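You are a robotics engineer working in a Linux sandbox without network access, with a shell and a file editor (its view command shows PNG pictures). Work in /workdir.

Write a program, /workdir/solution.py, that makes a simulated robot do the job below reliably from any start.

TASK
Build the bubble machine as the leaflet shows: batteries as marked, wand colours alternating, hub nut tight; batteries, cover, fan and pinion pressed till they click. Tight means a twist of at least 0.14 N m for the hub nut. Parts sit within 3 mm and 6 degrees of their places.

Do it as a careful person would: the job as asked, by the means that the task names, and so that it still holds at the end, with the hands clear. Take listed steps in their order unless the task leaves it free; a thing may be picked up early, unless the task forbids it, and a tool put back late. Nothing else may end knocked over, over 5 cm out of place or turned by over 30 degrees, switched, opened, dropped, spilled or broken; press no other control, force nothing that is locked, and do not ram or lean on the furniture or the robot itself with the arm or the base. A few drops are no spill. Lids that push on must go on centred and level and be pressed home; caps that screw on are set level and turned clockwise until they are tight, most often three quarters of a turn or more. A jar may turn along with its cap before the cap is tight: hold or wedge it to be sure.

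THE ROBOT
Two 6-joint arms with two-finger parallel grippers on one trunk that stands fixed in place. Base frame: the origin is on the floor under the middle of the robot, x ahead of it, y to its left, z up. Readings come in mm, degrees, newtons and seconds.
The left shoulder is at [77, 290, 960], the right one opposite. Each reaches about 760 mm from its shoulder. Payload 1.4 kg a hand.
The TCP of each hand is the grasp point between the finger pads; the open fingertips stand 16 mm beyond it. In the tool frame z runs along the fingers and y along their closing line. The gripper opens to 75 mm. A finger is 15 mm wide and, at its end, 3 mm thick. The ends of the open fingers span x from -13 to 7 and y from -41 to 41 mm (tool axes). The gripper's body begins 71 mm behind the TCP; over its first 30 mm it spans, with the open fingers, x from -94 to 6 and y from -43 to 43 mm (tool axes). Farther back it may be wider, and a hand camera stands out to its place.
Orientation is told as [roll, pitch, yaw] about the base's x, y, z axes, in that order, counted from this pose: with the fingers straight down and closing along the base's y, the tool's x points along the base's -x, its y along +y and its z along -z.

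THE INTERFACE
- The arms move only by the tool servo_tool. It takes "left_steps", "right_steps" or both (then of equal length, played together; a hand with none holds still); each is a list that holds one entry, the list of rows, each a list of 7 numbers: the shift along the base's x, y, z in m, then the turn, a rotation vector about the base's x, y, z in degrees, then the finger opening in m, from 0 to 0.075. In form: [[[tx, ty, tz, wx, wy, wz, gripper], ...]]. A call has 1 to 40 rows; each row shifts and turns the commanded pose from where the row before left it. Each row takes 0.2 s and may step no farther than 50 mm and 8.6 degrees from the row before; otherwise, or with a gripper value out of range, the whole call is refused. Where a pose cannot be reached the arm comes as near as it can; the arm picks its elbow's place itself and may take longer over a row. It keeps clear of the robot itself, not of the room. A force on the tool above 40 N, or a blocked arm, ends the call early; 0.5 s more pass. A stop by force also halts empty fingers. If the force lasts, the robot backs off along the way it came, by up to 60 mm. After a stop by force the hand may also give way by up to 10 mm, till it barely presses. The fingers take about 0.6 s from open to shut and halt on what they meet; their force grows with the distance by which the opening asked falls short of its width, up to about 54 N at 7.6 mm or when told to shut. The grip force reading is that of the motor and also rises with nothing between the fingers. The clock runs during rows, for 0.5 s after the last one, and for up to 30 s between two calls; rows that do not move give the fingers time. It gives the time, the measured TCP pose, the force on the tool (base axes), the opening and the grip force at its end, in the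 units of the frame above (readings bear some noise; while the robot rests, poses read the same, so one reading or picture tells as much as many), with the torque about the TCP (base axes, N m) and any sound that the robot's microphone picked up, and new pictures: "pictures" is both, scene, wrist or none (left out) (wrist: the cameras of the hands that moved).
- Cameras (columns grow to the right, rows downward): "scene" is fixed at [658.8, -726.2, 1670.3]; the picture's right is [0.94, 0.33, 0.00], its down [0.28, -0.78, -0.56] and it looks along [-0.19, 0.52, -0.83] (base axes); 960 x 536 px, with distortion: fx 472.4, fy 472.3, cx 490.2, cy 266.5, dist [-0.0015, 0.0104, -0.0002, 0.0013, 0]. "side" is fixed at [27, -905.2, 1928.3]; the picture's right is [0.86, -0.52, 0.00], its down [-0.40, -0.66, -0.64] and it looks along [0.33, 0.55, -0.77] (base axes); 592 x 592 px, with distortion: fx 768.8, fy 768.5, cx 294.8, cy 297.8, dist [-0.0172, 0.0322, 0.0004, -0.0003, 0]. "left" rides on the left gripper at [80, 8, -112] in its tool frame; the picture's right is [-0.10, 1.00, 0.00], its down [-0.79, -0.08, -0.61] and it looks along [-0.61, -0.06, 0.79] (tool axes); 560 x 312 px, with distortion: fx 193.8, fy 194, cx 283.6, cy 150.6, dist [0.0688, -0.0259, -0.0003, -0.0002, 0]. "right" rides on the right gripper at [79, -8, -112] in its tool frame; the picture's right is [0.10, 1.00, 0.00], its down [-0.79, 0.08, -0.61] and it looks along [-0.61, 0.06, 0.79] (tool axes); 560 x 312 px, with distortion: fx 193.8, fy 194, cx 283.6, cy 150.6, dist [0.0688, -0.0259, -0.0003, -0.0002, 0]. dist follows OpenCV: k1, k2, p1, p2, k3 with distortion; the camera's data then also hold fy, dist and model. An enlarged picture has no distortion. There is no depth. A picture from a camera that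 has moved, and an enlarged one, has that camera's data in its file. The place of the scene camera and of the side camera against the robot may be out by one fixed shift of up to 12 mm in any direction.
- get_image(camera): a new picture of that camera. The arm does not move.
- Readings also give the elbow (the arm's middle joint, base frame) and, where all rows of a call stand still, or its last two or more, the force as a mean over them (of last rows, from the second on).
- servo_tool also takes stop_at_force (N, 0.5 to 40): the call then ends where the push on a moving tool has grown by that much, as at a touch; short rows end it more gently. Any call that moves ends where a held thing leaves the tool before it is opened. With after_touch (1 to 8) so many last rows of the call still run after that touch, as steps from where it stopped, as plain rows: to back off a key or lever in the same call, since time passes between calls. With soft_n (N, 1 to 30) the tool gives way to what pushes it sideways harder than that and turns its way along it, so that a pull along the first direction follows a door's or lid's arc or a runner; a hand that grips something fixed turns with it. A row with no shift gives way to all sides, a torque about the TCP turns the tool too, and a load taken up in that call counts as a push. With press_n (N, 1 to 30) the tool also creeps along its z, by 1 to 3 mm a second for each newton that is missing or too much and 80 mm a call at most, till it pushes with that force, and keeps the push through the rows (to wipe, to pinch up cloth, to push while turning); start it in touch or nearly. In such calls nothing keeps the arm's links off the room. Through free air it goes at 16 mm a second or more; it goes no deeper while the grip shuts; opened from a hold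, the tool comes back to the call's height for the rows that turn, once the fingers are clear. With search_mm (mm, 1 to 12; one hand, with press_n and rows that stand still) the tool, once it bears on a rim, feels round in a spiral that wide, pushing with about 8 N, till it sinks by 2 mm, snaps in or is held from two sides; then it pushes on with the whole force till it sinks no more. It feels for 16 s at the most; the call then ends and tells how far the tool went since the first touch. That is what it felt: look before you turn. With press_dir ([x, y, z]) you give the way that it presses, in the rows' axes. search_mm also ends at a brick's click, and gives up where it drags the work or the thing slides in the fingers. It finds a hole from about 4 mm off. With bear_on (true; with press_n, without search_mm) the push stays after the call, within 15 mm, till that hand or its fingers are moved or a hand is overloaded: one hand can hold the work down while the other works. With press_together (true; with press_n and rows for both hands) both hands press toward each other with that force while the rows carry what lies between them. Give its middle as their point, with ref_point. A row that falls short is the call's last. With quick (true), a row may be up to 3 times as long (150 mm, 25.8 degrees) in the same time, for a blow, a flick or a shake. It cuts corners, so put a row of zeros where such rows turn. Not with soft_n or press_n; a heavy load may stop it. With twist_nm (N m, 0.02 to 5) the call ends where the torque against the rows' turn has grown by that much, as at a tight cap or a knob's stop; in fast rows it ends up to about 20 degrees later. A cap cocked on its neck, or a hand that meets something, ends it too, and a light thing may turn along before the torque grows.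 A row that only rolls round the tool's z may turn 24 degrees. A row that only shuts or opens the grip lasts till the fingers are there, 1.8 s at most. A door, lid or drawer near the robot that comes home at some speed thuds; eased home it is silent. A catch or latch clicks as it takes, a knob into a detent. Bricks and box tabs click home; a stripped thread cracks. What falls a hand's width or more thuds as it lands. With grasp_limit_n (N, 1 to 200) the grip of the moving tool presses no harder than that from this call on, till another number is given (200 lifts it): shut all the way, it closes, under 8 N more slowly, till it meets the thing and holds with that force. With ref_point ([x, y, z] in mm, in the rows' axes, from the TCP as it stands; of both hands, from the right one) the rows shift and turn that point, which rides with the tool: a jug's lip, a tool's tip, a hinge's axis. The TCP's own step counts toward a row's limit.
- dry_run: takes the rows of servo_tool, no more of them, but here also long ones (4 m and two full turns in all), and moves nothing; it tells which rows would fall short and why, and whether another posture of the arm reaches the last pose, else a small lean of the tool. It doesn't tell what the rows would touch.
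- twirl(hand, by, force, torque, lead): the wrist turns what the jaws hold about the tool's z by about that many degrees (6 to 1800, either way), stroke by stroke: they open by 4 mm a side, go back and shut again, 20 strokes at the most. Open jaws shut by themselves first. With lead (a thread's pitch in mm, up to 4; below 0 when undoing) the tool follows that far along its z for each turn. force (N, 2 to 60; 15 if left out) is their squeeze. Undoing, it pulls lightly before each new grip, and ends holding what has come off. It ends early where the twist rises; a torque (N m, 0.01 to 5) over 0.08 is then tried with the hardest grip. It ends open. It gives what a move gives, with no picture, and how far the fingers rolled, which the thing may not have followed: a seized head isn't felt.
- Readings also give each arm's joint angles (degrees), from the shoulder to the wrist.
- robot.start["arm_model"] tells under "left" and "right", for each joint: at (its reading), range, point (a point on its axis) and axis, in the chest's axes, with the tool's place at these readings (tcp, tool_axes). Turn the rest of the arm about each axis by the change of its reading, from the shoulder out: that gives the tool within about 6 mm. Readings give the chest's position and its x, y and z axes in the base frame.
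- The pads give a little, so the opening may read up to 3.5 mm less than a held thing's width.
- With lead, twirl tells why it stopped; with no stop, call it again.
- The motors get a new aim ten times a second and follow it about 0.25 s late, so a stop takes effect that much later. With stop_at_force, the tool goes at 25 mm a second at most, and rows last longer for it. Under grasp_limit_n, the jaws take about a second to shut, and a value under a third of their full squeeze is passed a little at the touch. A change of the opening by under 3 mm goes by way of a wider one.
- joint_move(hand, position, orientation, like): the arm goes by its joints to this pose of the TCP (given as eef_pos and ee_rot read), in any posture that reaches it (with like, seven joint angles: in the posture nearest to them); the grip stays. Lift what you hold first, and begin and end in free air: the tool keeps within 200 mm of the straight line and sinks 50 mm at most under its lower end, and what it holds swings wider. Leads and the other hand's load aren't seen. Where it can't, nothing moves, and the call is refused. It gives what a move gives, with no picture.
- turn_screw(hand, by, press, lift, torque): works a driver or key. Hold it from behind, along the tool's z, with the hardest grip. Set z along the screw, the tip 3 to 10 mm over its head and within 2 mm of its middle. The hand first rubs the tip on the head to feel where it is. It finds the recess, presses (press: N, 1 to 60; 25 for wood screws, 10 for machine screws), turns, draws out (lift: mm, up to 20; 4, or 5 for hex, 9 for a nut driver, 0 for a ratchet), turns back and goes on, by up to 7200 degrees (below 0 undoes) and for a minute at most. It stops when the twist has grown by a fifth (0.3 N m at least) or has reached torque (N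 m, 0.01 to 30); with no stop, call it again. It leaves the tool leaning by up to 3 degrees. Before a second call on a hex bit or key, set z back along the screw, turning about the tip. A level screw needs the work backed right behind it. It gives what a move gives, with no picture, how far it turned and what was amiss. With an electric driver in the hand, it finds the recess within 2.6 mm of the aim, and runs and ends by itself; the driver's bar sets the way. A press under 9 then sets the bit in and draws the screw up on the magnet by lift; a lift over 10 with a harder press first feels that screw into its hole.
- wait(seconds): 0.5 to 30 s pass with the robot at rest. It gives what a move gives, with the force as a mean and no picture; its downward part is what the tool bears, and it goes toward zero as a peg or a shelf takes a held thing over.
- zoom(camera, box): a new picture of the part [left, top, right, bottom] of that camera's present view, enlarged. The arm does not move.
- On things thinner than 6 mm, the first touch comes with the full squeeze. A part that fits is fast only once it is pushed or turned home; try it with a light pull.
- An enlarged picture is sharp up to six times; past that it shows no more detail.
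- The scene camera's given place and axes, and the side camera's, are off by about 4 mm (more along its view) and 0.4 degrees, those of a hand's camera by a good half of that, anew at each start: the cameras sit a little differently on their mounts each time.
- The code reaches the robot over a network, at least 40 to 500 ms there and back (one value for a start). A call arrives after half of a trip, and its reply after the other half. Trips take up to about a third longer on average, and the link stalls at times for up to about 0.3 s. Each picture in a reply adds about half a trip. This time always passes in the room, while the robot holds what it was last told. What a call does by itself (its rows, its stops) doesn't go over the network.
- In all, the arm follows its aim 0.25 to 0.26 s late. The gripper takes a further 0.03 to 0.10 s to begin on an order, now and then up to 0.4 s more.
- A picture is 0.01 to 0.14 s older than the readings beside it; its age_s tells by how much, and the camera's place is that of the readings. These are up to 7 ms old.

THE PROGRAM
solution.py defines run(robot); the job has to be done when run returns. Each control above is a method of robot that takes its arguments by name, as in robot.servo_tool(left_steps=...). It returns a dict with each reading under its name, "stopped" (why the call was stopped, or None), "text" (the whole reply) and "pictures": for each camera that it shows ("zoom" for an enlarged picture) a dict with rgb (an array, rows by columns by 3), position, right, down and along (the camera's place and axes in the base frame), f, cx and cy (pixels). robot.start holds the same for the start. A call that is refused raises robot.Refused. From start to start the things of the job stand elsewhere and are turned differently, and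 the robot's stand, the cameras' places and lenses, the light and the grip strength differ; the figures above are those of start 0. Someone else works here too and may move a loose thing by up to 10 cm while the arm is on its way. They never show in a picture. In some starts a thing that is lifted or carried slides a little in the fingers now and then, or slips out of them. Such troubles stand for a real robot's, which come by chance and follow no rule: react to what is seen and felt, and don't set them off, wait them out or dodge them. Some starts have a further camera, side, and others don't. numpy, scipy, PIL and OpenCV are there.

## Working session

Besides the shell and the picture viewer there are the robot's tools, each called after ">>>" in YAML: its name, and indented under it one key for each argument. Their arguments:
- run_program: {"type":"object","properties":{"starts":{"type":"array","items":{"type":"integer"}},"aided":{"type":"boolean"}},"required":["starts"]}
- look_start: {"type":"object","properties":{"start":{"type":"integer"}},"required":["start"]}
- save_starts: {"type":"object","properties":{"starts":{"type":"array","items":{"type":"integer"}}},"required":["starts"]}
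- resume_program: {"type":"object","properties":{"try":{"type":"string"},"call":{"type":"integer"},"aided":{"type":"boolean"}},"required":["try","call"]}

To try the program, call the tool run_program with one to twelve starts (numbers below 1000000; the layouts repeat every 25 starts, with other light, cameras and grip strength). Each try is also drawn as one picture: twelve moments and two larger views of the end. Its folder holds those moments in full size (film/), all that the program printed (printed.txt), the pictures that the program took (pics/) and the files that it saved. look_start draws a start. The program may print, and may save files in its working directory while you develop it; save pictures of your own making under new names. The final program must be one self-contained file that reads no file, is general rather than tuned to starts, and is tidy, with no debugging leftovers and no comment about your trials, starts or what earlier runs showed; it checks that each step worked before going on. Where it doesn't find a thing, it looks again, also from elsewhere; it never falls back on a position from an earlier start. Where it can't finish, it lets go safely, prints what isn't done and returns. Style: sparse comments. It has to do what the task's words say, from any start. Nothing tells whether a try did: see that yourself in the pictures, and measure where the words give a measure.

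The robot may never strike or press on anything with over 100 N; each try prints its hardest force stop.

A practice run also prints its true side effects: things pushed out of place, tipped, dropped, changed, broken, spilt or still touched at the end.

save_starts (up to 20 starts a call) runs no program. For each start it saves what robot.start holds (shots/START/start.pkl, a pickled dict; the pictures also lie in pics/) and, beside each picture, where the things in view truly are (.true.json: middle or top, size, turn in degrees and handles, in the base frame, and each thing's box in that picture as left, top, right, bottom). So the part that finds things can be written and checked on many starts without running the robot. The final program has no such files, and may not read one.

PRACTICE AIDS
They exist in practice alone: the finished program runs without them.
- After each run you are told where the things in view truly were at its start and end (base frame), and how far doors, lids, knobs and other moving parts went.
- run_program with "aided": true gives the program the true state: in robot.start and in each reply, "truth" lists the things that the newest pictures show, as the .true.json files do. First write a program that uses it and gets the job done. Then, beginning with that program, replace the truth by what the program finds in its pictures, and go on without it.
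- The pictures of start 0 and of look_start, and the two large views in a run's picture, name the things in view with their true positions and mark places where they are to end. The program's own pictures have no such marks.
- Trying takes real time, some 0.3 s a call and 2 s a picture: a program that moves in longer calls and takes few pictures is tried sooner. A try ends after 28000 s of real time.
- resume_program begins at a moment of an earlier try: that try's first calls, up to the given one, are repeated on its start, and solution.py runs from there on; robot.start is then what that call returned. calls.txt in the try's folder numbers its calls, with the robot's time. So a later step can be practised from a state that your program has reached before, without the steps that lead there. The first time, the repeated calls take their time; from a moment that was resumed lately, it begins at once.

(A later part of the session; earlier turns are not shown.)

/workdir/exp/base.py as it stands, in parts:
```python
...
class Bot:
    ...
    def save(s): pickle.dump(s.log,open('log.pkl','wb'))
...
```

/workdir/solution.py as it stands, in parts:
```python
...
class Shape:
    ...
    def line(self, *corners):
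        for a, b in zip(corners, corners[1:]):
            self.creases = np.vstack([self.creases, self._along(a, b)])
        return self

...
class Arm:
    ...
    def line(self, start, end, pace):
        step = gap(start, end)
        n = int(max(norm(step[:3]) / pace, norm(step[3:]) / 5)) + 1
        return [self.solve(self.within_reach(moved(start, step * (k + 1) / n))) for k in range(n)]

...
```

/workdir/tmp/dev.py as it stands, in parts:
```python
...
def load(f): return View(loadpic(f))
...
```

```bash
cd /workdir && ls runs/036_start131/pics | grep -v json | tail -70 | tr '\n' ' '; echo; grep -n "^def \|^class \|^    def " solution.py | sed -n 1,200p | tr '\n' ';' | cut -c1-7000
```

```text
839_zoom.png 840_right.png 842_zoom.png 843_right.png 850_zoom.png 851_right.png 854_zoom.png 855_right.png 858_right.png 859_zoom.png 861_zoom.png 863_zoom.png 865_zoom.png 868_right.png 869_zoom.png 881_right.png 882_zoom.png 884_zoom.png 887_zoom.png 890_zoom.png 895_right.png 896_right.png 897_zoom.png 900_zoom.png 901_right.png 902_zoom.png 904_zoom.png 905_right.png 913_zoom.png 914_right.png 915_zoom.png 918_zoom.png 919_right.png 920_zoom.png 923_right.png 924_zoom.png 926_zoom.png 928_zoom.png 931_zoom.png 936_right.png 937_right.png 938_zoom.png 941_zoom.png 942_right.png 943_zoom.png 945_zoom.png 946_right.png 952_zoom.png 953_right.png 954_zoom.png 957_zoom.png 958_right.png 959_zoom.png 962_right.png 963_zoom.png 965_zoom.png 967_zoom.png 969_zoom.png 975_right.png 976_right.png 977_zoom.png 981_zoom.png 982_right.png 983_zoom.png 985_zoom.png 986_right.png 994_zoom.png 995_right.png 996_zoom.png 999_zoom.png 
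18:def turn(axis, angle):;29:def rx(angle):;33:def ry(angle):;37:def rz(angle):;41:def shift(x=0.0, y=0.0, z=0.0):;47:def inv(T):;51:def pos(T):;55:def carry(T, points):;59:def unit(v):;63:def wrap(angle, period=360.0):;67:def heading(v):;71:def yaw_of(T):;75:def motion(d):;81:def gap(A, B):;86:def moved(T, d):;92:def upright(T):;106:def forward(hand, q):;111:def joints(hand, T):;129:def slack(q):;134:def tool(point, yaw, lean=0.0, roll=0.0):;143:def finger_section(z):;149:def hand_cloud():;169:def hand_points(opening):;175:class Shape:;178:    def __init__(self, pitch=1.37):;185:    def _along(self, a, b):;190:    def line(self, *corners):;195:    def circle(self, r, z, x=0.0, y=0.0):;202:    def rod(self, a, b, r, facing=(0, 0, 0)):;208:    def solid(self, r, z0, z1, x=0.0, y=0.0, bore=0.0):;212:    def tube(self, r, z0, z1, x=0.0, y=0.0, bore=0.0):;218:    def box(self, low, high, rounded=0.0):;233:    def edges(self, eye):;246:    def hides(self, points, eye, grow=-0.12):;266:    def distance(self, points):;284:def base_shape():;299:def motor_shape(r, height):;304:def gear_shapes(teeth, hub, height, bore):;317:def grille(shape, radii):;323:def duct_shapes():;329:def wand_shapes():;335:def hub_shape():;344:def finger_shape():;356:def grips(width, heights, x=0.0, across=0.0, leans=(-35, 60), room=5.0, cost=0.0, firm=True, short=0.0):;367:def tip_grips(width, height, short=4.0, across=0.0):;372:def end_grips(r, low, high):;377:def spares(grip, point):;383:def lying(r, middle=0.0):;388:class Kind:;396:    def __init__(self, name, shapes, colours, holds=(), entry=0.0, period=0, rest=np.eye(4), side=None, clicks=False,;414:    def shun(self, failed):;420:    def nearest(self, T, other):;426:    def yaws(self, rest, step):;482:class View:;485:    def __init__(self, picture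):;498:    def project(self, points):;508:    def on_plane(self, pixels, z):;514:    def scale(self, points):;518:    def shows(self, pixels, border=3):;523:    def cover(self, corners):;526:    def box(self, points, border):;535:    def tensor(self):;546:def response(tensor, nx, ny):;553:def outline(view, bodies, blockers=(), spacing=2.5, clip=True):;576:def trace(view, points, tangents):;582:def nearest_edges(tensor, pixels, normals, width):;598:class Fit:;601:    def __init__(self, views, bodies, frame, sigma, blockers=(), tensors=None):;609:    def change(self, d=None):;612:    def placed(self, d=None):;616:    def _slopes(self, view, points, pixels, normals):;622:    def _solve(self, slopes, offsets, weights):;626:    def refine(self, widths=(2.0, 1.3, 0.8, 0.5, 0.35)):;652:    def search(self, radius, starts=(np.zeros(6),), keep=3, cell=1.0, widths=(1.3, 0.8, 0.5, 0.35)):;694:    def best_of(self, starts, widths):;704:def spins(yaws):;717:def colour_shares(rgb):;732:class Thing:;733:    def __init__(self, kind, T, score=1.0, parent=None):;737:    def body(self):;741:    def middle(self):;745:    def height(self):;749:def clearance(points, things):;759:def silhouette(view, thing, grow=0.0):;774:def hidden(points, eye, things):;786:def in_view(view, thing, others):;793:def likeness(view, shares, free, thing):;805:def turn_right_way(view, thing):;817:def turn_over(view, thing, score):;829:def spot(view, kinds, known=(), toppled=False):;861:def fresh_edges(view, things):;870:def rummage(views, kind, point, things):;897:def distinct(things):;908:class Setback(Exception):;911:    def __init__(self, why, place=None):;916:class Impasse(Exception):;920:class Arm:;926:    def __init__(self, robot, hand, both):;941:    def forget(self):;946:    def read_pose(self, reply):;951: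    def note(self, reply):;959:    def offsets(self, q, flaws):;962:    def pose(self, q=None, flaws=None):;966:    def solve(self, T):;970:    def jacobian(self, q, point):;974:    def learn(self, T, covariance):;984:    def assume(self, T):;988:    def held(self):;991:    def between_pads(self, thing):;997:    def bones(self, q=None):;1006:    def facing(self, point, yaw, lean, distance, above=0.0):;1011:    def off_trunk(self, T):;1016:    def spare(self, T):;1020:    def within_reach(self, T):;1035:    def drive(self, aims, rest=0, **options):;1067:    def bend_elbow(self, reply):;1078:    def follow(self, path, push=None, rest=0, **options):;1098:    def line(self, start, end, pace):;1103:    def glide(self, path):;1113:    def go(self, T, point=PAD, pace=12.0, rest=0):;1123:    def push(self, point, force, path, lead=85.0, **options):;1133:    def relax(self):;1136:    def grip(self, opening, **options):;1140:    def look(self, points=None, border=6.0):;1153:    def mask_hand(self, view):;1161:    def mask_arm(self, view):;1166:    def find_fingers(self):;1184:class Station:;1187:    def __init__(self, kind, T, arms, things, seat=False, holds=None):;1207:    def check(self, arm, index, least=0.7):;1225:    def tool(self, arm, index):;1229:class Move(collections.namedtuple("Move", "arm grip take give station cost")):;1231:    def stretched(self):;1235:def route(kind, stations, arms):;1258:def free_places(area, things, radius):;1275:def resting_poses(thing, things, area):;1283:def plan(thing, seat, arms, things, area):;1294:def plan_fetch(thing, arms, things, area):;1302:def best_pose(arm, poses, things, seat=False):;1314:def hook(arm, point, spin, thing, things):;1329:def plan_drag(thing, touches, arms, things):;1362:class Bench:;1365:    def __init__(self, robot):;1374: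    def things(self):;1378:    def carried(self):;1382:    def wheel(self):;1386:    def other(self, arm):;1389:    def nearer_arm(self, point):;1392:    def apart(self, arm, path):;1397:    def room(self, arm, T, opening=0.0):;1405:    def travel(self, arm, goal, land=True, opening=None, right_of_way=True):;1428:    def park(self, arm, parks=PARKS[0], right_of_way=True):;1433:    def locate(self, arm, views, things, doubt):;1457:    def locate_over_machine(self, arm, views, doubt):;1473:    def miscoloured(self, view, changes):;1485:    def displace(self, thing, change):;1492:    def base_shift(self, view):;1506:    def check_base(self):;1517:    def follow_base(self, arm):;1529:    def calibrate(self, arm):;1555:    def watch(self, worker, thing):;1582:    def overlook(self, camera, box):;1589:    def register(self, camera):;1605:    def missing(self):;1610:    def credible(self, thing):;1617:    def review(self, view, toppled=False):;1635:    def scan(self, camera, toppled):;1652:    def peek(self, point):;1663:    def hunt(self, kind, point, arm):;1680:    def survey(self, toppled=False):;1694:    def seek(self, kind, hint=None):;1726:class Builder(Bench):;1731:    def prepare(self):;1748:    def around(self, thing, distance):;1751:    def besides(self, thing):;1754:    def measure(self, arm, thing, doubt):;1784:    def pick(self, thing, move):;1821:    def drag(self, thing, moves):;1837:    def pull(self, thing, arm, T, end):;1849:    def gauge_load(self, arm, views, doubt):;1866:    def sight(self, arm, points, watcher, doubt):;1886:    def aim(self, arm, pare
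```

```bash
cd /workdir && sed -n 1990,2229p solution.py
```

```text
            seat = kind.nearest(thing.parent.T @ place, thing.T)
            level, free = (Fit(views, [(kind.detail, seat)], seat, sigma, [each.body for each in self.fitted])
                           for sigma in ([1, 1, 0, 0, 0, 3 + max(kind.phases)], [4, 4, 4, 6, 6, 20]))
            level.best_of(spins(kind.phases), (1.5, *FINE))
            free.best_of([level.d + (0, 0, z, 0, 0, 0) for z in (0, 4, 8)], (2.5, 1.5, *FINE))
            best = level if level.score > 0.75 * free.score else free
            placed = best.score > 0.25 and norm(best.d[:3]) < 2.5 * leeway and norm(best.d[3:5]) < 4.5 * leeway
            if placed and (self.clicked or not kind.clicks):
                thing.T = seat @ rz(level.d[5] * (len(kind.phases) > 1))
                self.fitted.append(thing)
                return True
            if free.score > 0.35:
                stray = Thing(kind, free.placed()[0][1])
        if stray:
            self.loose.append(stray)
        return False

    def put_down(self, arm, poses):
        kind = arm.load.kind
        goal = best_pose(arm, poses, self.things)
        self.travel(arm, shift(z=25) @ goal @ inv(arm.load.T), land=False)
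        self.locate(arm, [arm.look()], self.around(arm.held(), 200), 4)
        self.gauge_load(arm, [arm.look(carry(arm.held().T, kind.points), 12)], 2)
        arm.go(shift(z=8) @ goal @ inv(arm.load.T))
        self.lower(arm, goal)
        thing = self.release(arm, arm.held())
        thing.T = shift(*(pos(thing.T) - pos(goal))[:2]) @ goal
        self.loose.append(thing)

    def lay_aside(self, arm):
        """Puts the held part on the table, upright or else as it sits in the fingers."""
        kind = arm.load.kind
        try:
            self.put_down(arm, resting_poses(arm.held(), self.things, self.area))
        except Setback:
            if not arm.load:
                raise
            poses = [tool((*place, 0), heading(place - SHOULDER[arm.hand][:2]), lean) @ arm.load.T
                     for place in free_places(self.area, self.things, kind.radius) for lean in (0, 15, 30)]
            self.put_down(arm, [shift(z=TABLE + 3 - carry(T, kind.points)[:, 2].min()) @ T for T in poses])
            self.loose.pop()

    def stroke(self, arm, nut, hold):
        """The headings, clockwise, through which an arm can turn the nut in this hold."""
        lean = heading((nut.T @ hold)[:3, 1]) - 90
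        yaws = heading(nut.middle - SHOULDER[arm.hand]) - lean + np.arange(80, -81, -4)
        tools = nut.T @ rz(yaws) @ hold
        bends = arm.solve(tools)[:, 2] - KINK
        good = (arm.spare(tools) > 6) & (bends > np.clip(np.median(bends), 22, 38))
        runs = np.split(np.arange(len(yaws)), np.flatnonzero(np.diff(good)) + 1)
        return yaws[max(runs, key=lambda run: good[run].sum())] if good.any() else yaws[:0]

    def tighten(self, arm, nut):
        """Turns the gripped nut clockwise through one stroke; tells whether it became tight."""
        hold = inv(nut.T) @ arm.pose()
        point, yaws = pos(inv(hold)), self.stroke(arm, nut, hold)
        if len(yaws) == 0:
            raise Setback("the hand cannot turn it")
        end = nut.T @ rz(yaws[-1])

        def left():
            return wrap(yaw_of(arm.pose() @ inv(hold)) - yaw_of(end) - 90) + 90

        for _ in range(12):
            if left() > 4:
                try:
                    path = [arm.solve(end @ rz(yaw) @ hold) for yaw in np.linspace(left(), 0, int(left() / 4) + 2)[1:]]
                    arm.push(point, 6, path, 50, twist_nm=0.15)
                except Setback as why:
                    if "torque" not in str(why):
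                        raise
            yaw, twists = left(), [0.0]
            for step in range(1, int(np.clip(yaw + 6, 10, 40))):
                arm.push(point, 9, [arm.solve(end @ rz(yaw - 1 - step) @ hold)], 60)
                twists.append(arm.moment[2] - np.cross(arm.pose()[:3, :3] @ point / 1000, arm.force)[2])
                # The joints' friction adds to the reading.
                if twists[-1] > TIGHT + 0.19 or np.mean(twists[-8:]) > TIGHT + 0.12:
                    return True
                if step > 1 and max(twists[-2:]) < 0.1:
                    break
            if yaw < 15:
                break
        return False

    def centre_on(self, arm, nut, doubt):
        if self.locate(arm, [arm.look(carry(nut.T, NUT.points), 12)], [nut], doubt).score < 0.25:
            raise Setback("it is not where it was")

    def screw(self, place):
        """Runs the nut down its thread, stroke by stroke, till it is tight at the thread's end."""
        nut = self.fitted[-1]
        ways = [(len(self.stroke(arm, nut, grip.tool)) - 9 * grip.cost - 6 * abs(grip.tool[2, 0] + 0.3), arm, grip)
                for arm in self.arms for grip in NUT.grips]
        _, arm, grip = max(ways, key=lambda way: way[0])
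        if len(self.stroke(arm, nut, grip.tool)) < 5:
            raise Impasse("no hand can turn it")
        hold = rz(self.stroke(arm, nut, grip.tool)[0]) @ grip.tool
        self.park(self.other(arm))
        self.travel(arm, shift(z=28) @ nut.T @ hold, opening=grip.width + 12)
        self.follow_base(arm)
        self.centre_on(arm, nut, 4)
        arm.go(shift(z=3) @ nut.T @ hold, pace=6, rest=1)
        for _ in range(60):
            self.centre_on(arm, nut, 2)
            for k in range(5):
                arm.go(nut.T @ hold, rest=1)
                if norm(carry(nut.T @ hold, PAD) - carry(arm.pose(), PAD)) < 1 + 0.2 * k:
                    break
            arm.grip(0, grasp_limit_n=40)
            if abs(arm.width - grip.width + 1) > 4:
                raise Setback("the grip missed")
            self.centre_on(arm, nut, 1.5)
            tight = self.tighten(arm, nut)
            arm.relax()
            if tight:
                break
            arm.grip(grip.width + 12)
            back = wrap(heading((nut.T @ hold)[:3, 1]) - heading(arm.pose()[:3, 1]) - 90) + 90
            path = [arm.solve(nut.T @ shift(z=2) @ rz(-yaw) @ hold) for yaw in np.linspace(back, 0, 24)]
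            arm.follow(arm.glide(path), rest=2)
        else:
            raise Impasse("it does not get tight")
        self.release(arm, nut)
        self.fitted.remove(nut)
        try:
            return self.confirm(arm, None, nut, place @ shift(z=-THREAD_LENGTH), (0, 30))
        finally:
            self.fitted = [each for each in self.fitted if each is not nut] + [nut]

    def recover(self):
        """Sets down what a hand still holds and frees the fingers."""
        for arm in self.arms:
            if arm.load:
                self.lay_aside(arm)
            if arm.opening == 0:
                arm.relax()
                arm.grip(arm.width + 8)

    def hemmed_in(self):
        """The parts that will be out of reach by their turn, since the growing machine stands in the way."""
        machine, rest, found = self.fitted[:1], list(self.loose), []
        for kind, parent, place in STEPS:
            seat = next(each.T for each in machine if each.kind is parent) @ place
            moves, thing = self.choose(rest, kind, seat, machine)
            if thing:
                rest.remove(thing)
                x, y, _ = carry(inv(machine[0].T), thing.middle)
                if x > 60 and -170 < y < 240 and (not moves or moves[0].stretched or moves[0].cost > 20):
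                    found.append(thing)
            machine.append(Thing(kind, seat))
        return found

    def choose(self, loose, kind, seat, machine):
        """Of the loose things of a kind, the one that is easiest to bring to a seat, and the moves for it."""
        plans = []
        for thing in loose:
            if thing.kind is kind:
                others = machine + [each for each in loose if each is not thing]
                plans.append((plan(thing, seat, self.arms, others, self.area), thing))
        return min(plans, key=lambda each: each[0][-1].cost if each[0] else np.inf, default=([], None))

    def find(self, kind):
        self.seek(kind, self.hint)
        if all(each.kind is not kind for each in self.loose):
            raise Impasse("it is not to be found")

    def fetch(self, kind):
        """Brings the farthest part of a kind round to the front; tells whether it is there."""
        self.find(kind)
        thing = max((each for each in self.loose if each.kind is kind), key=lambda each: each.middle[0])
        self.hint = thing.middle
        moves = plan_fetch(thing, self.arms, self.besides(thing), self.area)
        if self.drag(thing, moves):
            return False
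        self.put_down(moves[0].arm, [self.pick(thing, moves[0])])
        return True

    def fit_part(self, kind, parent_kind, place):
        """Makes the next move with a part; tells whether the part is in its place after it."""
        parent = next(thing for thing in self.fitted if thing.kind is parent_kind)
        part = Thing(kind, parent.T @ place, parent=parent)
        leeway = 2 if kind is NUT else 1  # a nut that has caught the thread must not be pulled off
        if self.offered and kind in self.missing():
            if self.confirm(self.nearer_arm(part.middle), None, part, place, (0, 30), leeway):
                return True
        self.find(kind)
        moves, thing = self.choose(self.loose, kind, parent.T @ place, self.fitted)
        self.hint, self.offered, self.clicked = thing.middle, False, False
        if self.drag(thing, moves):
            return False
        arm, goal = moves[0].arm, self.pick(thing, moves[0])
        if len(moves) > 1:
            self.put_down(arm, [goal])
            return False
        watcher = self.insert(arm, parent, inv(parent.T) @ kind.nearest(parent.T @ place, goal))
        part.T = self.release(arm, arm.held()).T
        if not self.confirm(arm, watcher, part, place, (None, 0, 30), leeway):
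            raise Setback("it does not sit right")
        return True

    def persist(self, action, *details):
        """Repeats an action till it is done, clearing up after each setback."""
        self.hint, self.offered, trouble = None, False, None
        for _ in range(14):
            try:
                if trouble:
                    self.recover()
                    self.check_base()
                trouble = None
                if action(*details):
                    return
            except Setback as why:
                trouble, self.hint = why, self.hint if why.place is None else why.place
        raise Impasse(trouble or "it could not be brought there")

    def withdraw(self):
        """Lets go of everything and takes both hands clear."""
        for arm in self.arms * 2:
            with contextlib.suppress(Setback, self.robot.Refused):
                self.recover()
                self.park(arm)


def run(robot):
    builder, job = Builder(robot), "finding the base"
    try:
        builder.persist(builder.prepare)
        for thing in builder.hemmed_in():
            with contextlib.suppress(Impasse):
                builder.persist(builder.fetch, thing.kind)
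        for kind, parent, place in STEPS:
            job = "fitting the " + kind.name
            builder.persist(builder.fit_part, kind, parent, place)
        job = "tightening the hub nut"
        builder.persist(builder.screw, place)
        print("The bubble machine is built.")
    except Exception as why:
        print(f"Not done: {job} and all that follows ({why}).")
    builder.withdraw()
```

```bash
cd /workdir && cat > tmp/mont.py <<'E'
import sys,glob,os,re
from PIL import Image, ImageDraw
d,a,b,kind,out=sys.argv[1],int(sys.argv[2]),int(sys.argv[3]),sys.argv[4],sys.argv[5]
n=int(sys.argv[6]) if len(sys.argv)>6 else 48
fs=[(int(os.path.basename(f).split('_')[0]),f) for f in glob.glob(f'{d}/pics/*_{kind}.png')]
fs=sorted(x for x in fs if a<=x[0]<=b)
print(len(fs))
import numpy as np
idx=sorted(set(np.linspace(0,len(fs)-1,n).round().astype(int)))
fs=[fs[i] for i in idx]
C=8 if n>24 else 5;W=1600//C;H=int(W*0.8)
im=Image.new('RGB',(C*W,((len(fs)+C-1)//C)*H))
for i,(k,f) in enumerate(fs):
    p=Image.open(f).convert('RGB');p.thumbnail((W,H));im.paste(p,(i%C*W,i//C*H));ImageDraw.Draw(im).text((i%C*W+2,i//C*H+2),str(k),fill=(255,255,0))
im.save(out)
E
python tmp/mont.py runs/036_start131 880 1301 zoom tmp/m131.png 56; python tmp/mont.py runs/036_start130 760 1250 zoom tmp/m130.png 64; awk '$2>1340 && $2<1360' runs/036_start131/calls.txt | head -3;  awk '$2>1660 && $2<1670' runs/036_start131/calls.txt | head -3; awk '($2>1210 && $2<1216) || ($2>2058 && $2<2064)' runs/036_start130/calls.txt
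```

```text
93
165
966 1340.1 s servo_tool
967 1340.9 s servo_tool
968 1341.9 s servo_tool
1140 1667.3 s servo_tool
1141 1669.7 s servo_tool
1142 1669.7 s zoom
772 1214.3 s servo_tool
773 1214.4 s get_image
774 1214.6 s zoom
1237 2058.1 s servo_tool
1238 2059.1 s servo_tool
1239 2060.7 s servo_tool
1240 2060.8 s zoom
```

View /workdir/tmp/m131.png

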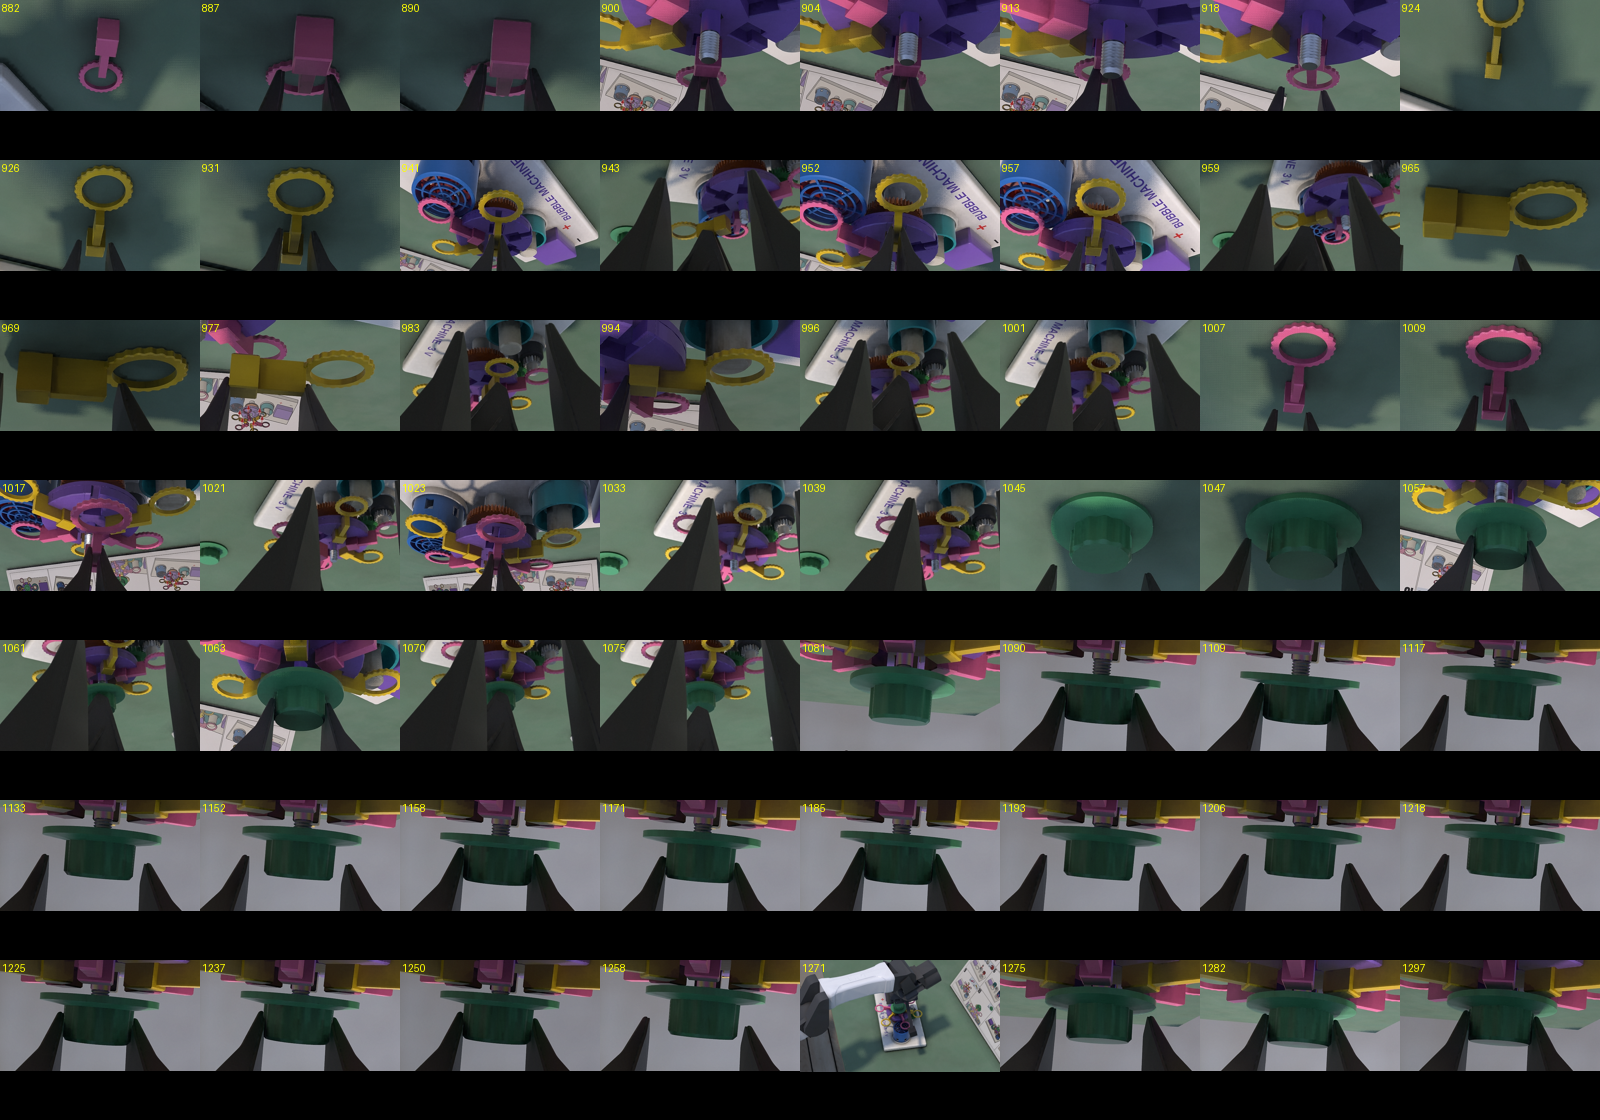

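View /workdir/tmp/m130.png

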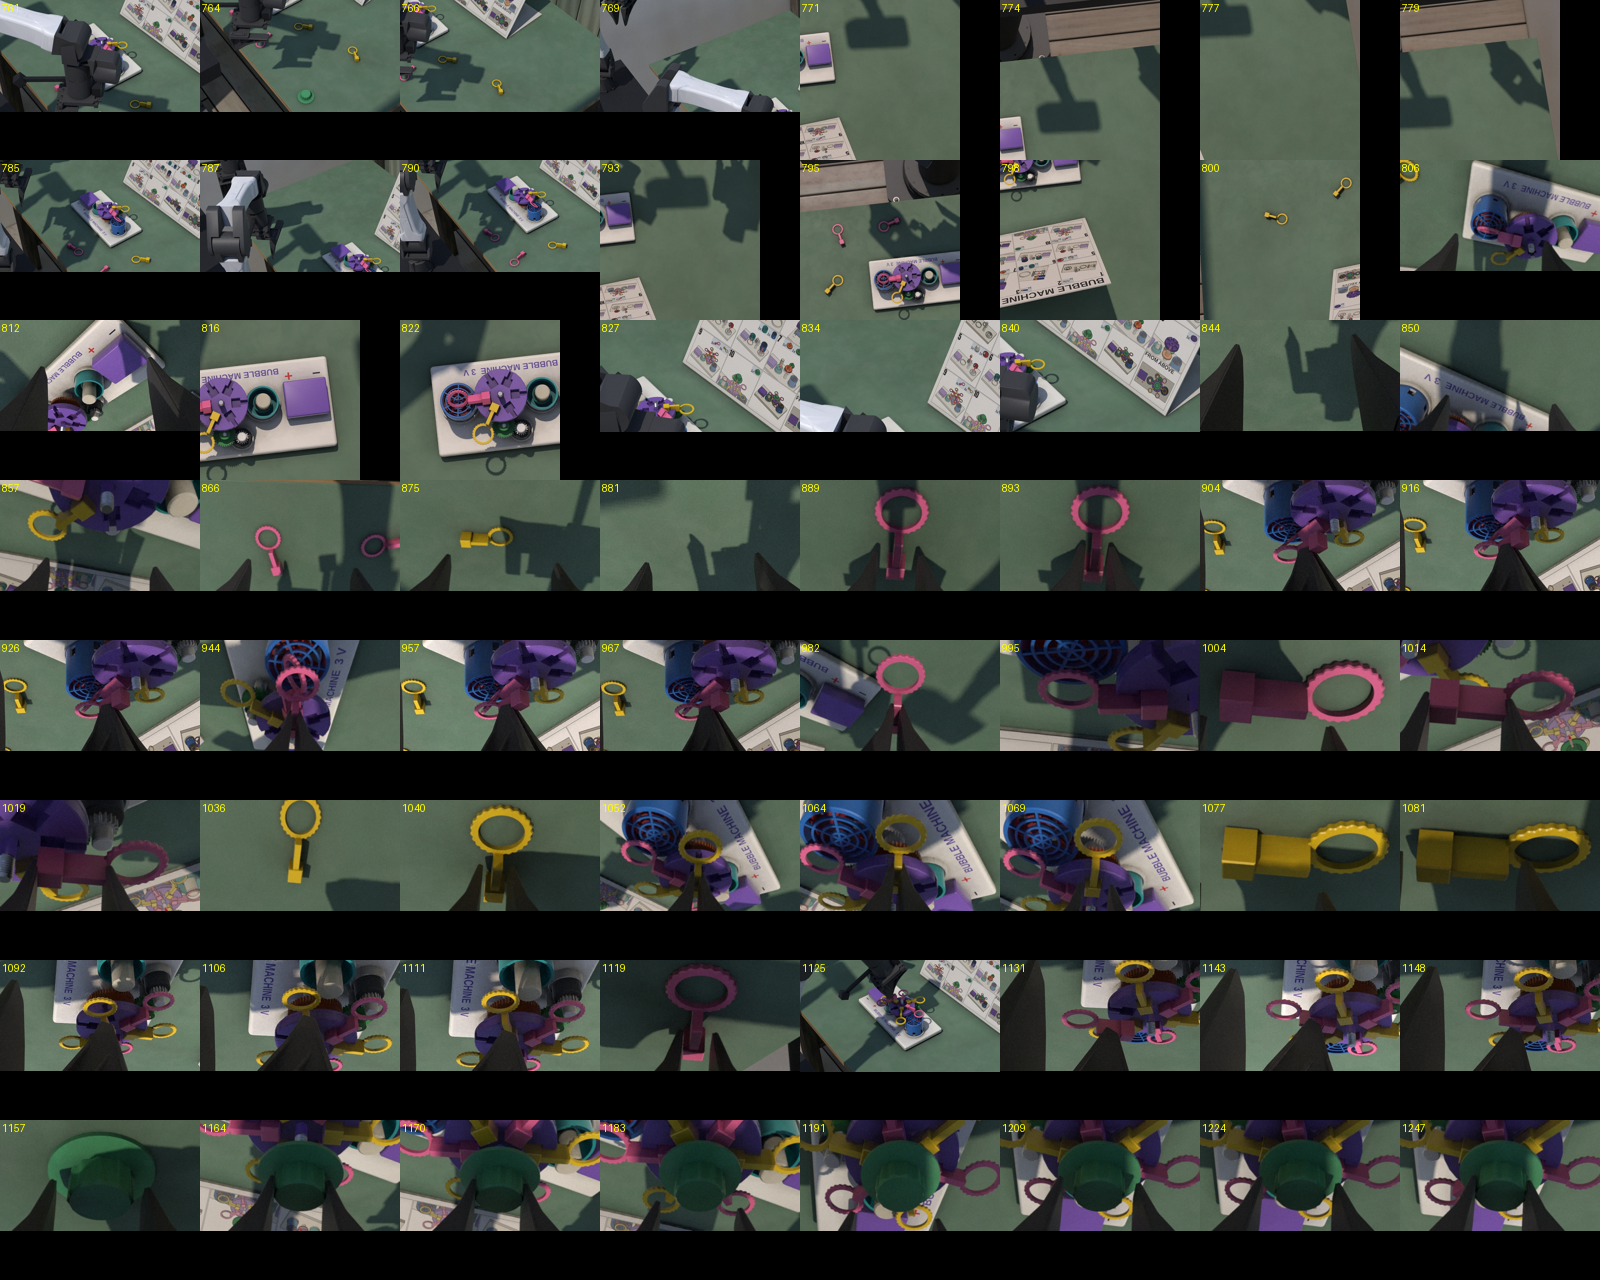

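```bash
cd /workdir && sed -n 1492,1528p solution.py; grep -n "check_base" solution.py; sed -n 1250,1301p runs/036_start131/calls.txt | tr '\n' ';'; echo; ls runs/036_start131/pics | grep "^127[01]"; cat runs/036_start131/pics/1271_zoom.json | head -c 600; echo; python - <<'E'
from PIL import Image, ImageDraw
import glob
fs=sorted(glob.glob('runs/036_start131/film/*.png'))
im=Image.new('RGB',(1600,900))
for i,f in enumerate([fs[k] for k in (1,5,6,7,8,9,10,11)]):
    p=Image.open(f).convert('RGB');W,H=p.size
    p=p.crop((int(.42*W),int(.33*H),int(.64*W),int(.33*H+.22*W*1.125))).resize((400,450),Image.LANCZOS)
    d=ImageDraw.Draw(p)
    for g in range(0,450,50): d.line([(0,g),(400,g)],fill=(255,255,0)); d.line([(g,0),(g,450)],fill=(255,255,0))
    d.text((3,3),f.split('/')[-1],fill=(255,0,0))
    im.paste(p,(i%4*400,i//4*450))
im.save('tmp/b131.png')
E
```

```text
    def base_shift(self, view):
        """How a view shows the machine to have been shifted, and about how far; None if it does not show it."""
        base = self.fitted[0]
        scale = view.scale(base.middle)
        blockers = [each.body for each in self.carried]
        for reach, yaws in ((12, [0]), (115, range(-42, 43, 6))):
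            sigma = [reach, reach, view.doubt, view.doubt / 5, view.doubt / 5, reach / 4]
            fit = Fit([view], [thing.body for thing in self.fitted], shift(*base.middle), sigma, blockers)
            fit.search(reach * scale, spins(yaws), 2 + len(yaws) // 5, max(1.5 * scale, 1),
                       (3, 2, 1.3, 0.8, 0.5))
            if fit.score > 0.33 and fit.count > 120:
                return fit.change(fit.d * (1, 1, 0, 0, 0, 1)), norm(fit.d[[0, 1, 5]] * (1, 1, 3))
        return None

    def check_base(self):
        """Notes where the fixed cameras show the machine; tells how far it has shifted, or None if it is hidden."""
        for camera in sorted(self.registered):
            box = self.cameras[camera].box(carry(self.fitted[0].T, BASE.points), 80)
            seen = self.base_shift(self.overlook(camera, box))
            if seen:
                if seen[1] > 3:
                    self.displace(self.fitted[0], seen[0])
                return seen[1]
        return None

    def follow_base(self, arm):
        """Makes sure that the machine stands where a hand above it expects it."""
        seen = self.base_shift(arm.look())
        if (not seen or seen[1] > 6) and self.check_base() is None:
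            seen = self.base_shift(arm.look())
            if not seen:
                raise Setback("the machine is not where it was")
            if seen[1] > 9:
                self.displace(self.fitted[0], seen[0])
        if self.wheel:
            self.locate_over_machine(arm, [arm.look()], 4)

1506:    def check_base(self):
1520:        if (not seen or seen[1] > 6) and self.check_base() is None:
1686:                if camera not in self.registered and (not self.fitted or self.check_base() is not None):
1688:            seen = self.fitted and self.check_base() is not None
1741:                if (self.check_base() or 0) < 6 and known:
2197:                    self.check_base()
1250 1874.9 s servo_tool;1251 1876.1 s servo_tool;1252 1877.3 s servo_tool;1253 1885.5 s servo_tool;1254 1886.7 s servo_tool;1255 1887.9 s servo_tool;1256 1889.3 s servo_tool;1257 1890.5 s servo_tool;1258 1899.1 s servo_tool;1259 1900.1 s servo_tool;1260 1900.2 s zoom;1261 1901.3 s servo_tool;1262 1902.2 s servo_tool;1263 1903.2 s servo_tool;1264 1904.2 s servo_tool;1265 1905.2 s servo_tool;1266 1906.6 s servo_tool;1267 1906.7 s zoom;1268 1915.4 s servo_tool;1269 1916.5 s servo_tool;1270 1917.7 s servo_tool;1271 1919.1 s servo_tool;1272 1920.3 s servo_tool;1273 1928.9 s servo_tool;1274 1929.7 s servo_tool;1275 1929.8 s zoom;1276 1931.0 s servo_tool;1277 1932.0 s servo_tool;1278 1933.0 s servo_tool;1279 1934.0 s servo_tool;1280 1935.0 s servo_tool;1281 1936.4 s servo_tool;1282 1936.4 s zoom;1283 1944.7 s servo_tool;1284 1945.9 s servo_tool;1285 1947.3 s servo_tool;1286 1948.5 s servo_tool;1287 1949.7 s servo_tool;1288 1950.9 s servo_tool;1289 1952.0 s servo_tool;1290 1953.2 s servo_tool;1291 1954.4 s servo_tool;1292 1955.8 s servo_tool;1293 1957.0 s servo_tool;1294 1958.4 s servo_tool;1295 1962.6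 s servo_tool;1296 1968.5 s servo_tool;1297 1968.6 s zoom;1298 1968.7 s get_image;1299 1971.5 s zoom;1300 1978.2 s servo_tool;1301 1984.7 s servo_tool;
1270_right.json
1270_right.png
1271_zoom.json
1271_zoom.png
{"position": [340.0, -968.1, 1933.2], "right": [0.9697, -0.2443, 0.0], "down": [-0.1913, -0.7592, -0.6221], "along": [0.152, 0.6033, -0.7829], "f": 2150.6, "cx": 423.0, "cy": 296.1, "age_s": 0.039}
```

View /workdir/tmp/b131.png

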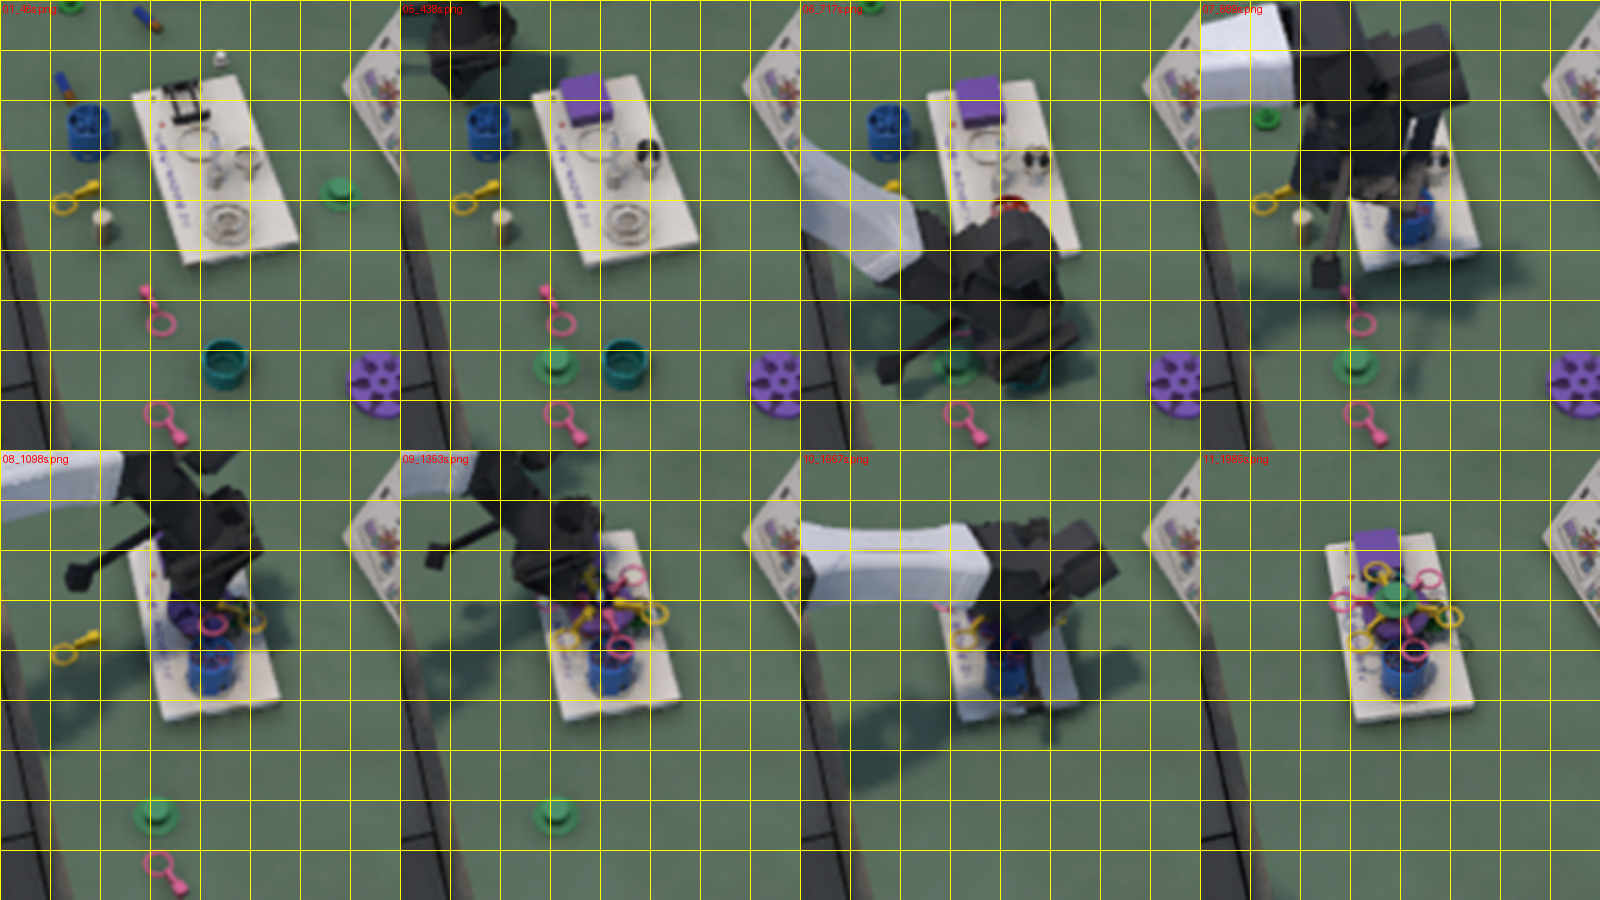

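```bash
cd /workdir && cat > tmp/setb.py <<'E'
import glob,os,json,sys
from PIL import Image, ImageDraw
rows=[]
for d in sorted(glob.glob(f'runs/{sys.argv[1]}_start*')):
    fs=sorted((int(os.path.basename(f).split('_')[0]),f) for f in glob.glob(d+'/pics/*.json') if 'true' not in f)
    fixed=[json.load(open(f)).get('position',[0,0,2000])[2]>1400 for k,f in fs]
    last=0;ev=[]
    for i,(k,f) in enumerate(fs):
        if fixed[i]:
            if k-last>12 and k>45: ev.append(i)
            last=k
    print(d,fs[-1][0],[fs[i][0] for i in ev])
    for i in ev: rows.append((d[-3:],[fs[j][1][:-5]+'.png' for j in range(i-7,i+1)]))
W,H=200,125
for n in range(0,len(rows),12):
    part=rows[n:n+12]
    im=Image.new('RGB',(8*W,len(part)*H))
    for r,(s,ps) in enumerate(part):
        for c,f in enumerate(ps):
            p=Image.open(f).convert('RGB');p.thumbnail((W,H));im.paste(p,(c*W,r*H));ImageDraw.Draw(im).text((c*W+2,r*H+2),s+':'+os.path.basename(f)[:-4],fill=(255,255,0))
    im.save(f'tmp/sb{n//12}.png')
print(len(rows))
E
python tmp/setb.py 036
```

```text
runs/036_start124 1154 [56, 78, 627]
runs/036_start125 1088 [60]
runs/036_start126 1133 [66, 170]
runs/036_start127 1217 [66, 254, 281, 297, 532, 789]
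runs/036_start128 1163 [60]
runs/036_start129 1158 [53, 76]
runs/036_start130 1439 [53, 76, 243, 692, 747, 761, 991, 1125]
runs/036_start131 1366 [59, 85, 430, 1267]
runs/036_start132 1153 [60]
runs/036_start133 1113 [67]
runs/036_start134 1139 [67, 562]
runs/036_start135 1101 [59, 687]
33
```

```bash
cd /workdir && sed -i 's/k>45/k>90/; s/range(0,len(rows),12)/range(0,len(rows),9)/; s/n:n+12/n:n+9/; s/n\/\/12/n\/\/9/' tmp/setb.py && python tmp/setb.py 036 | tail -1
```

```text
17
```

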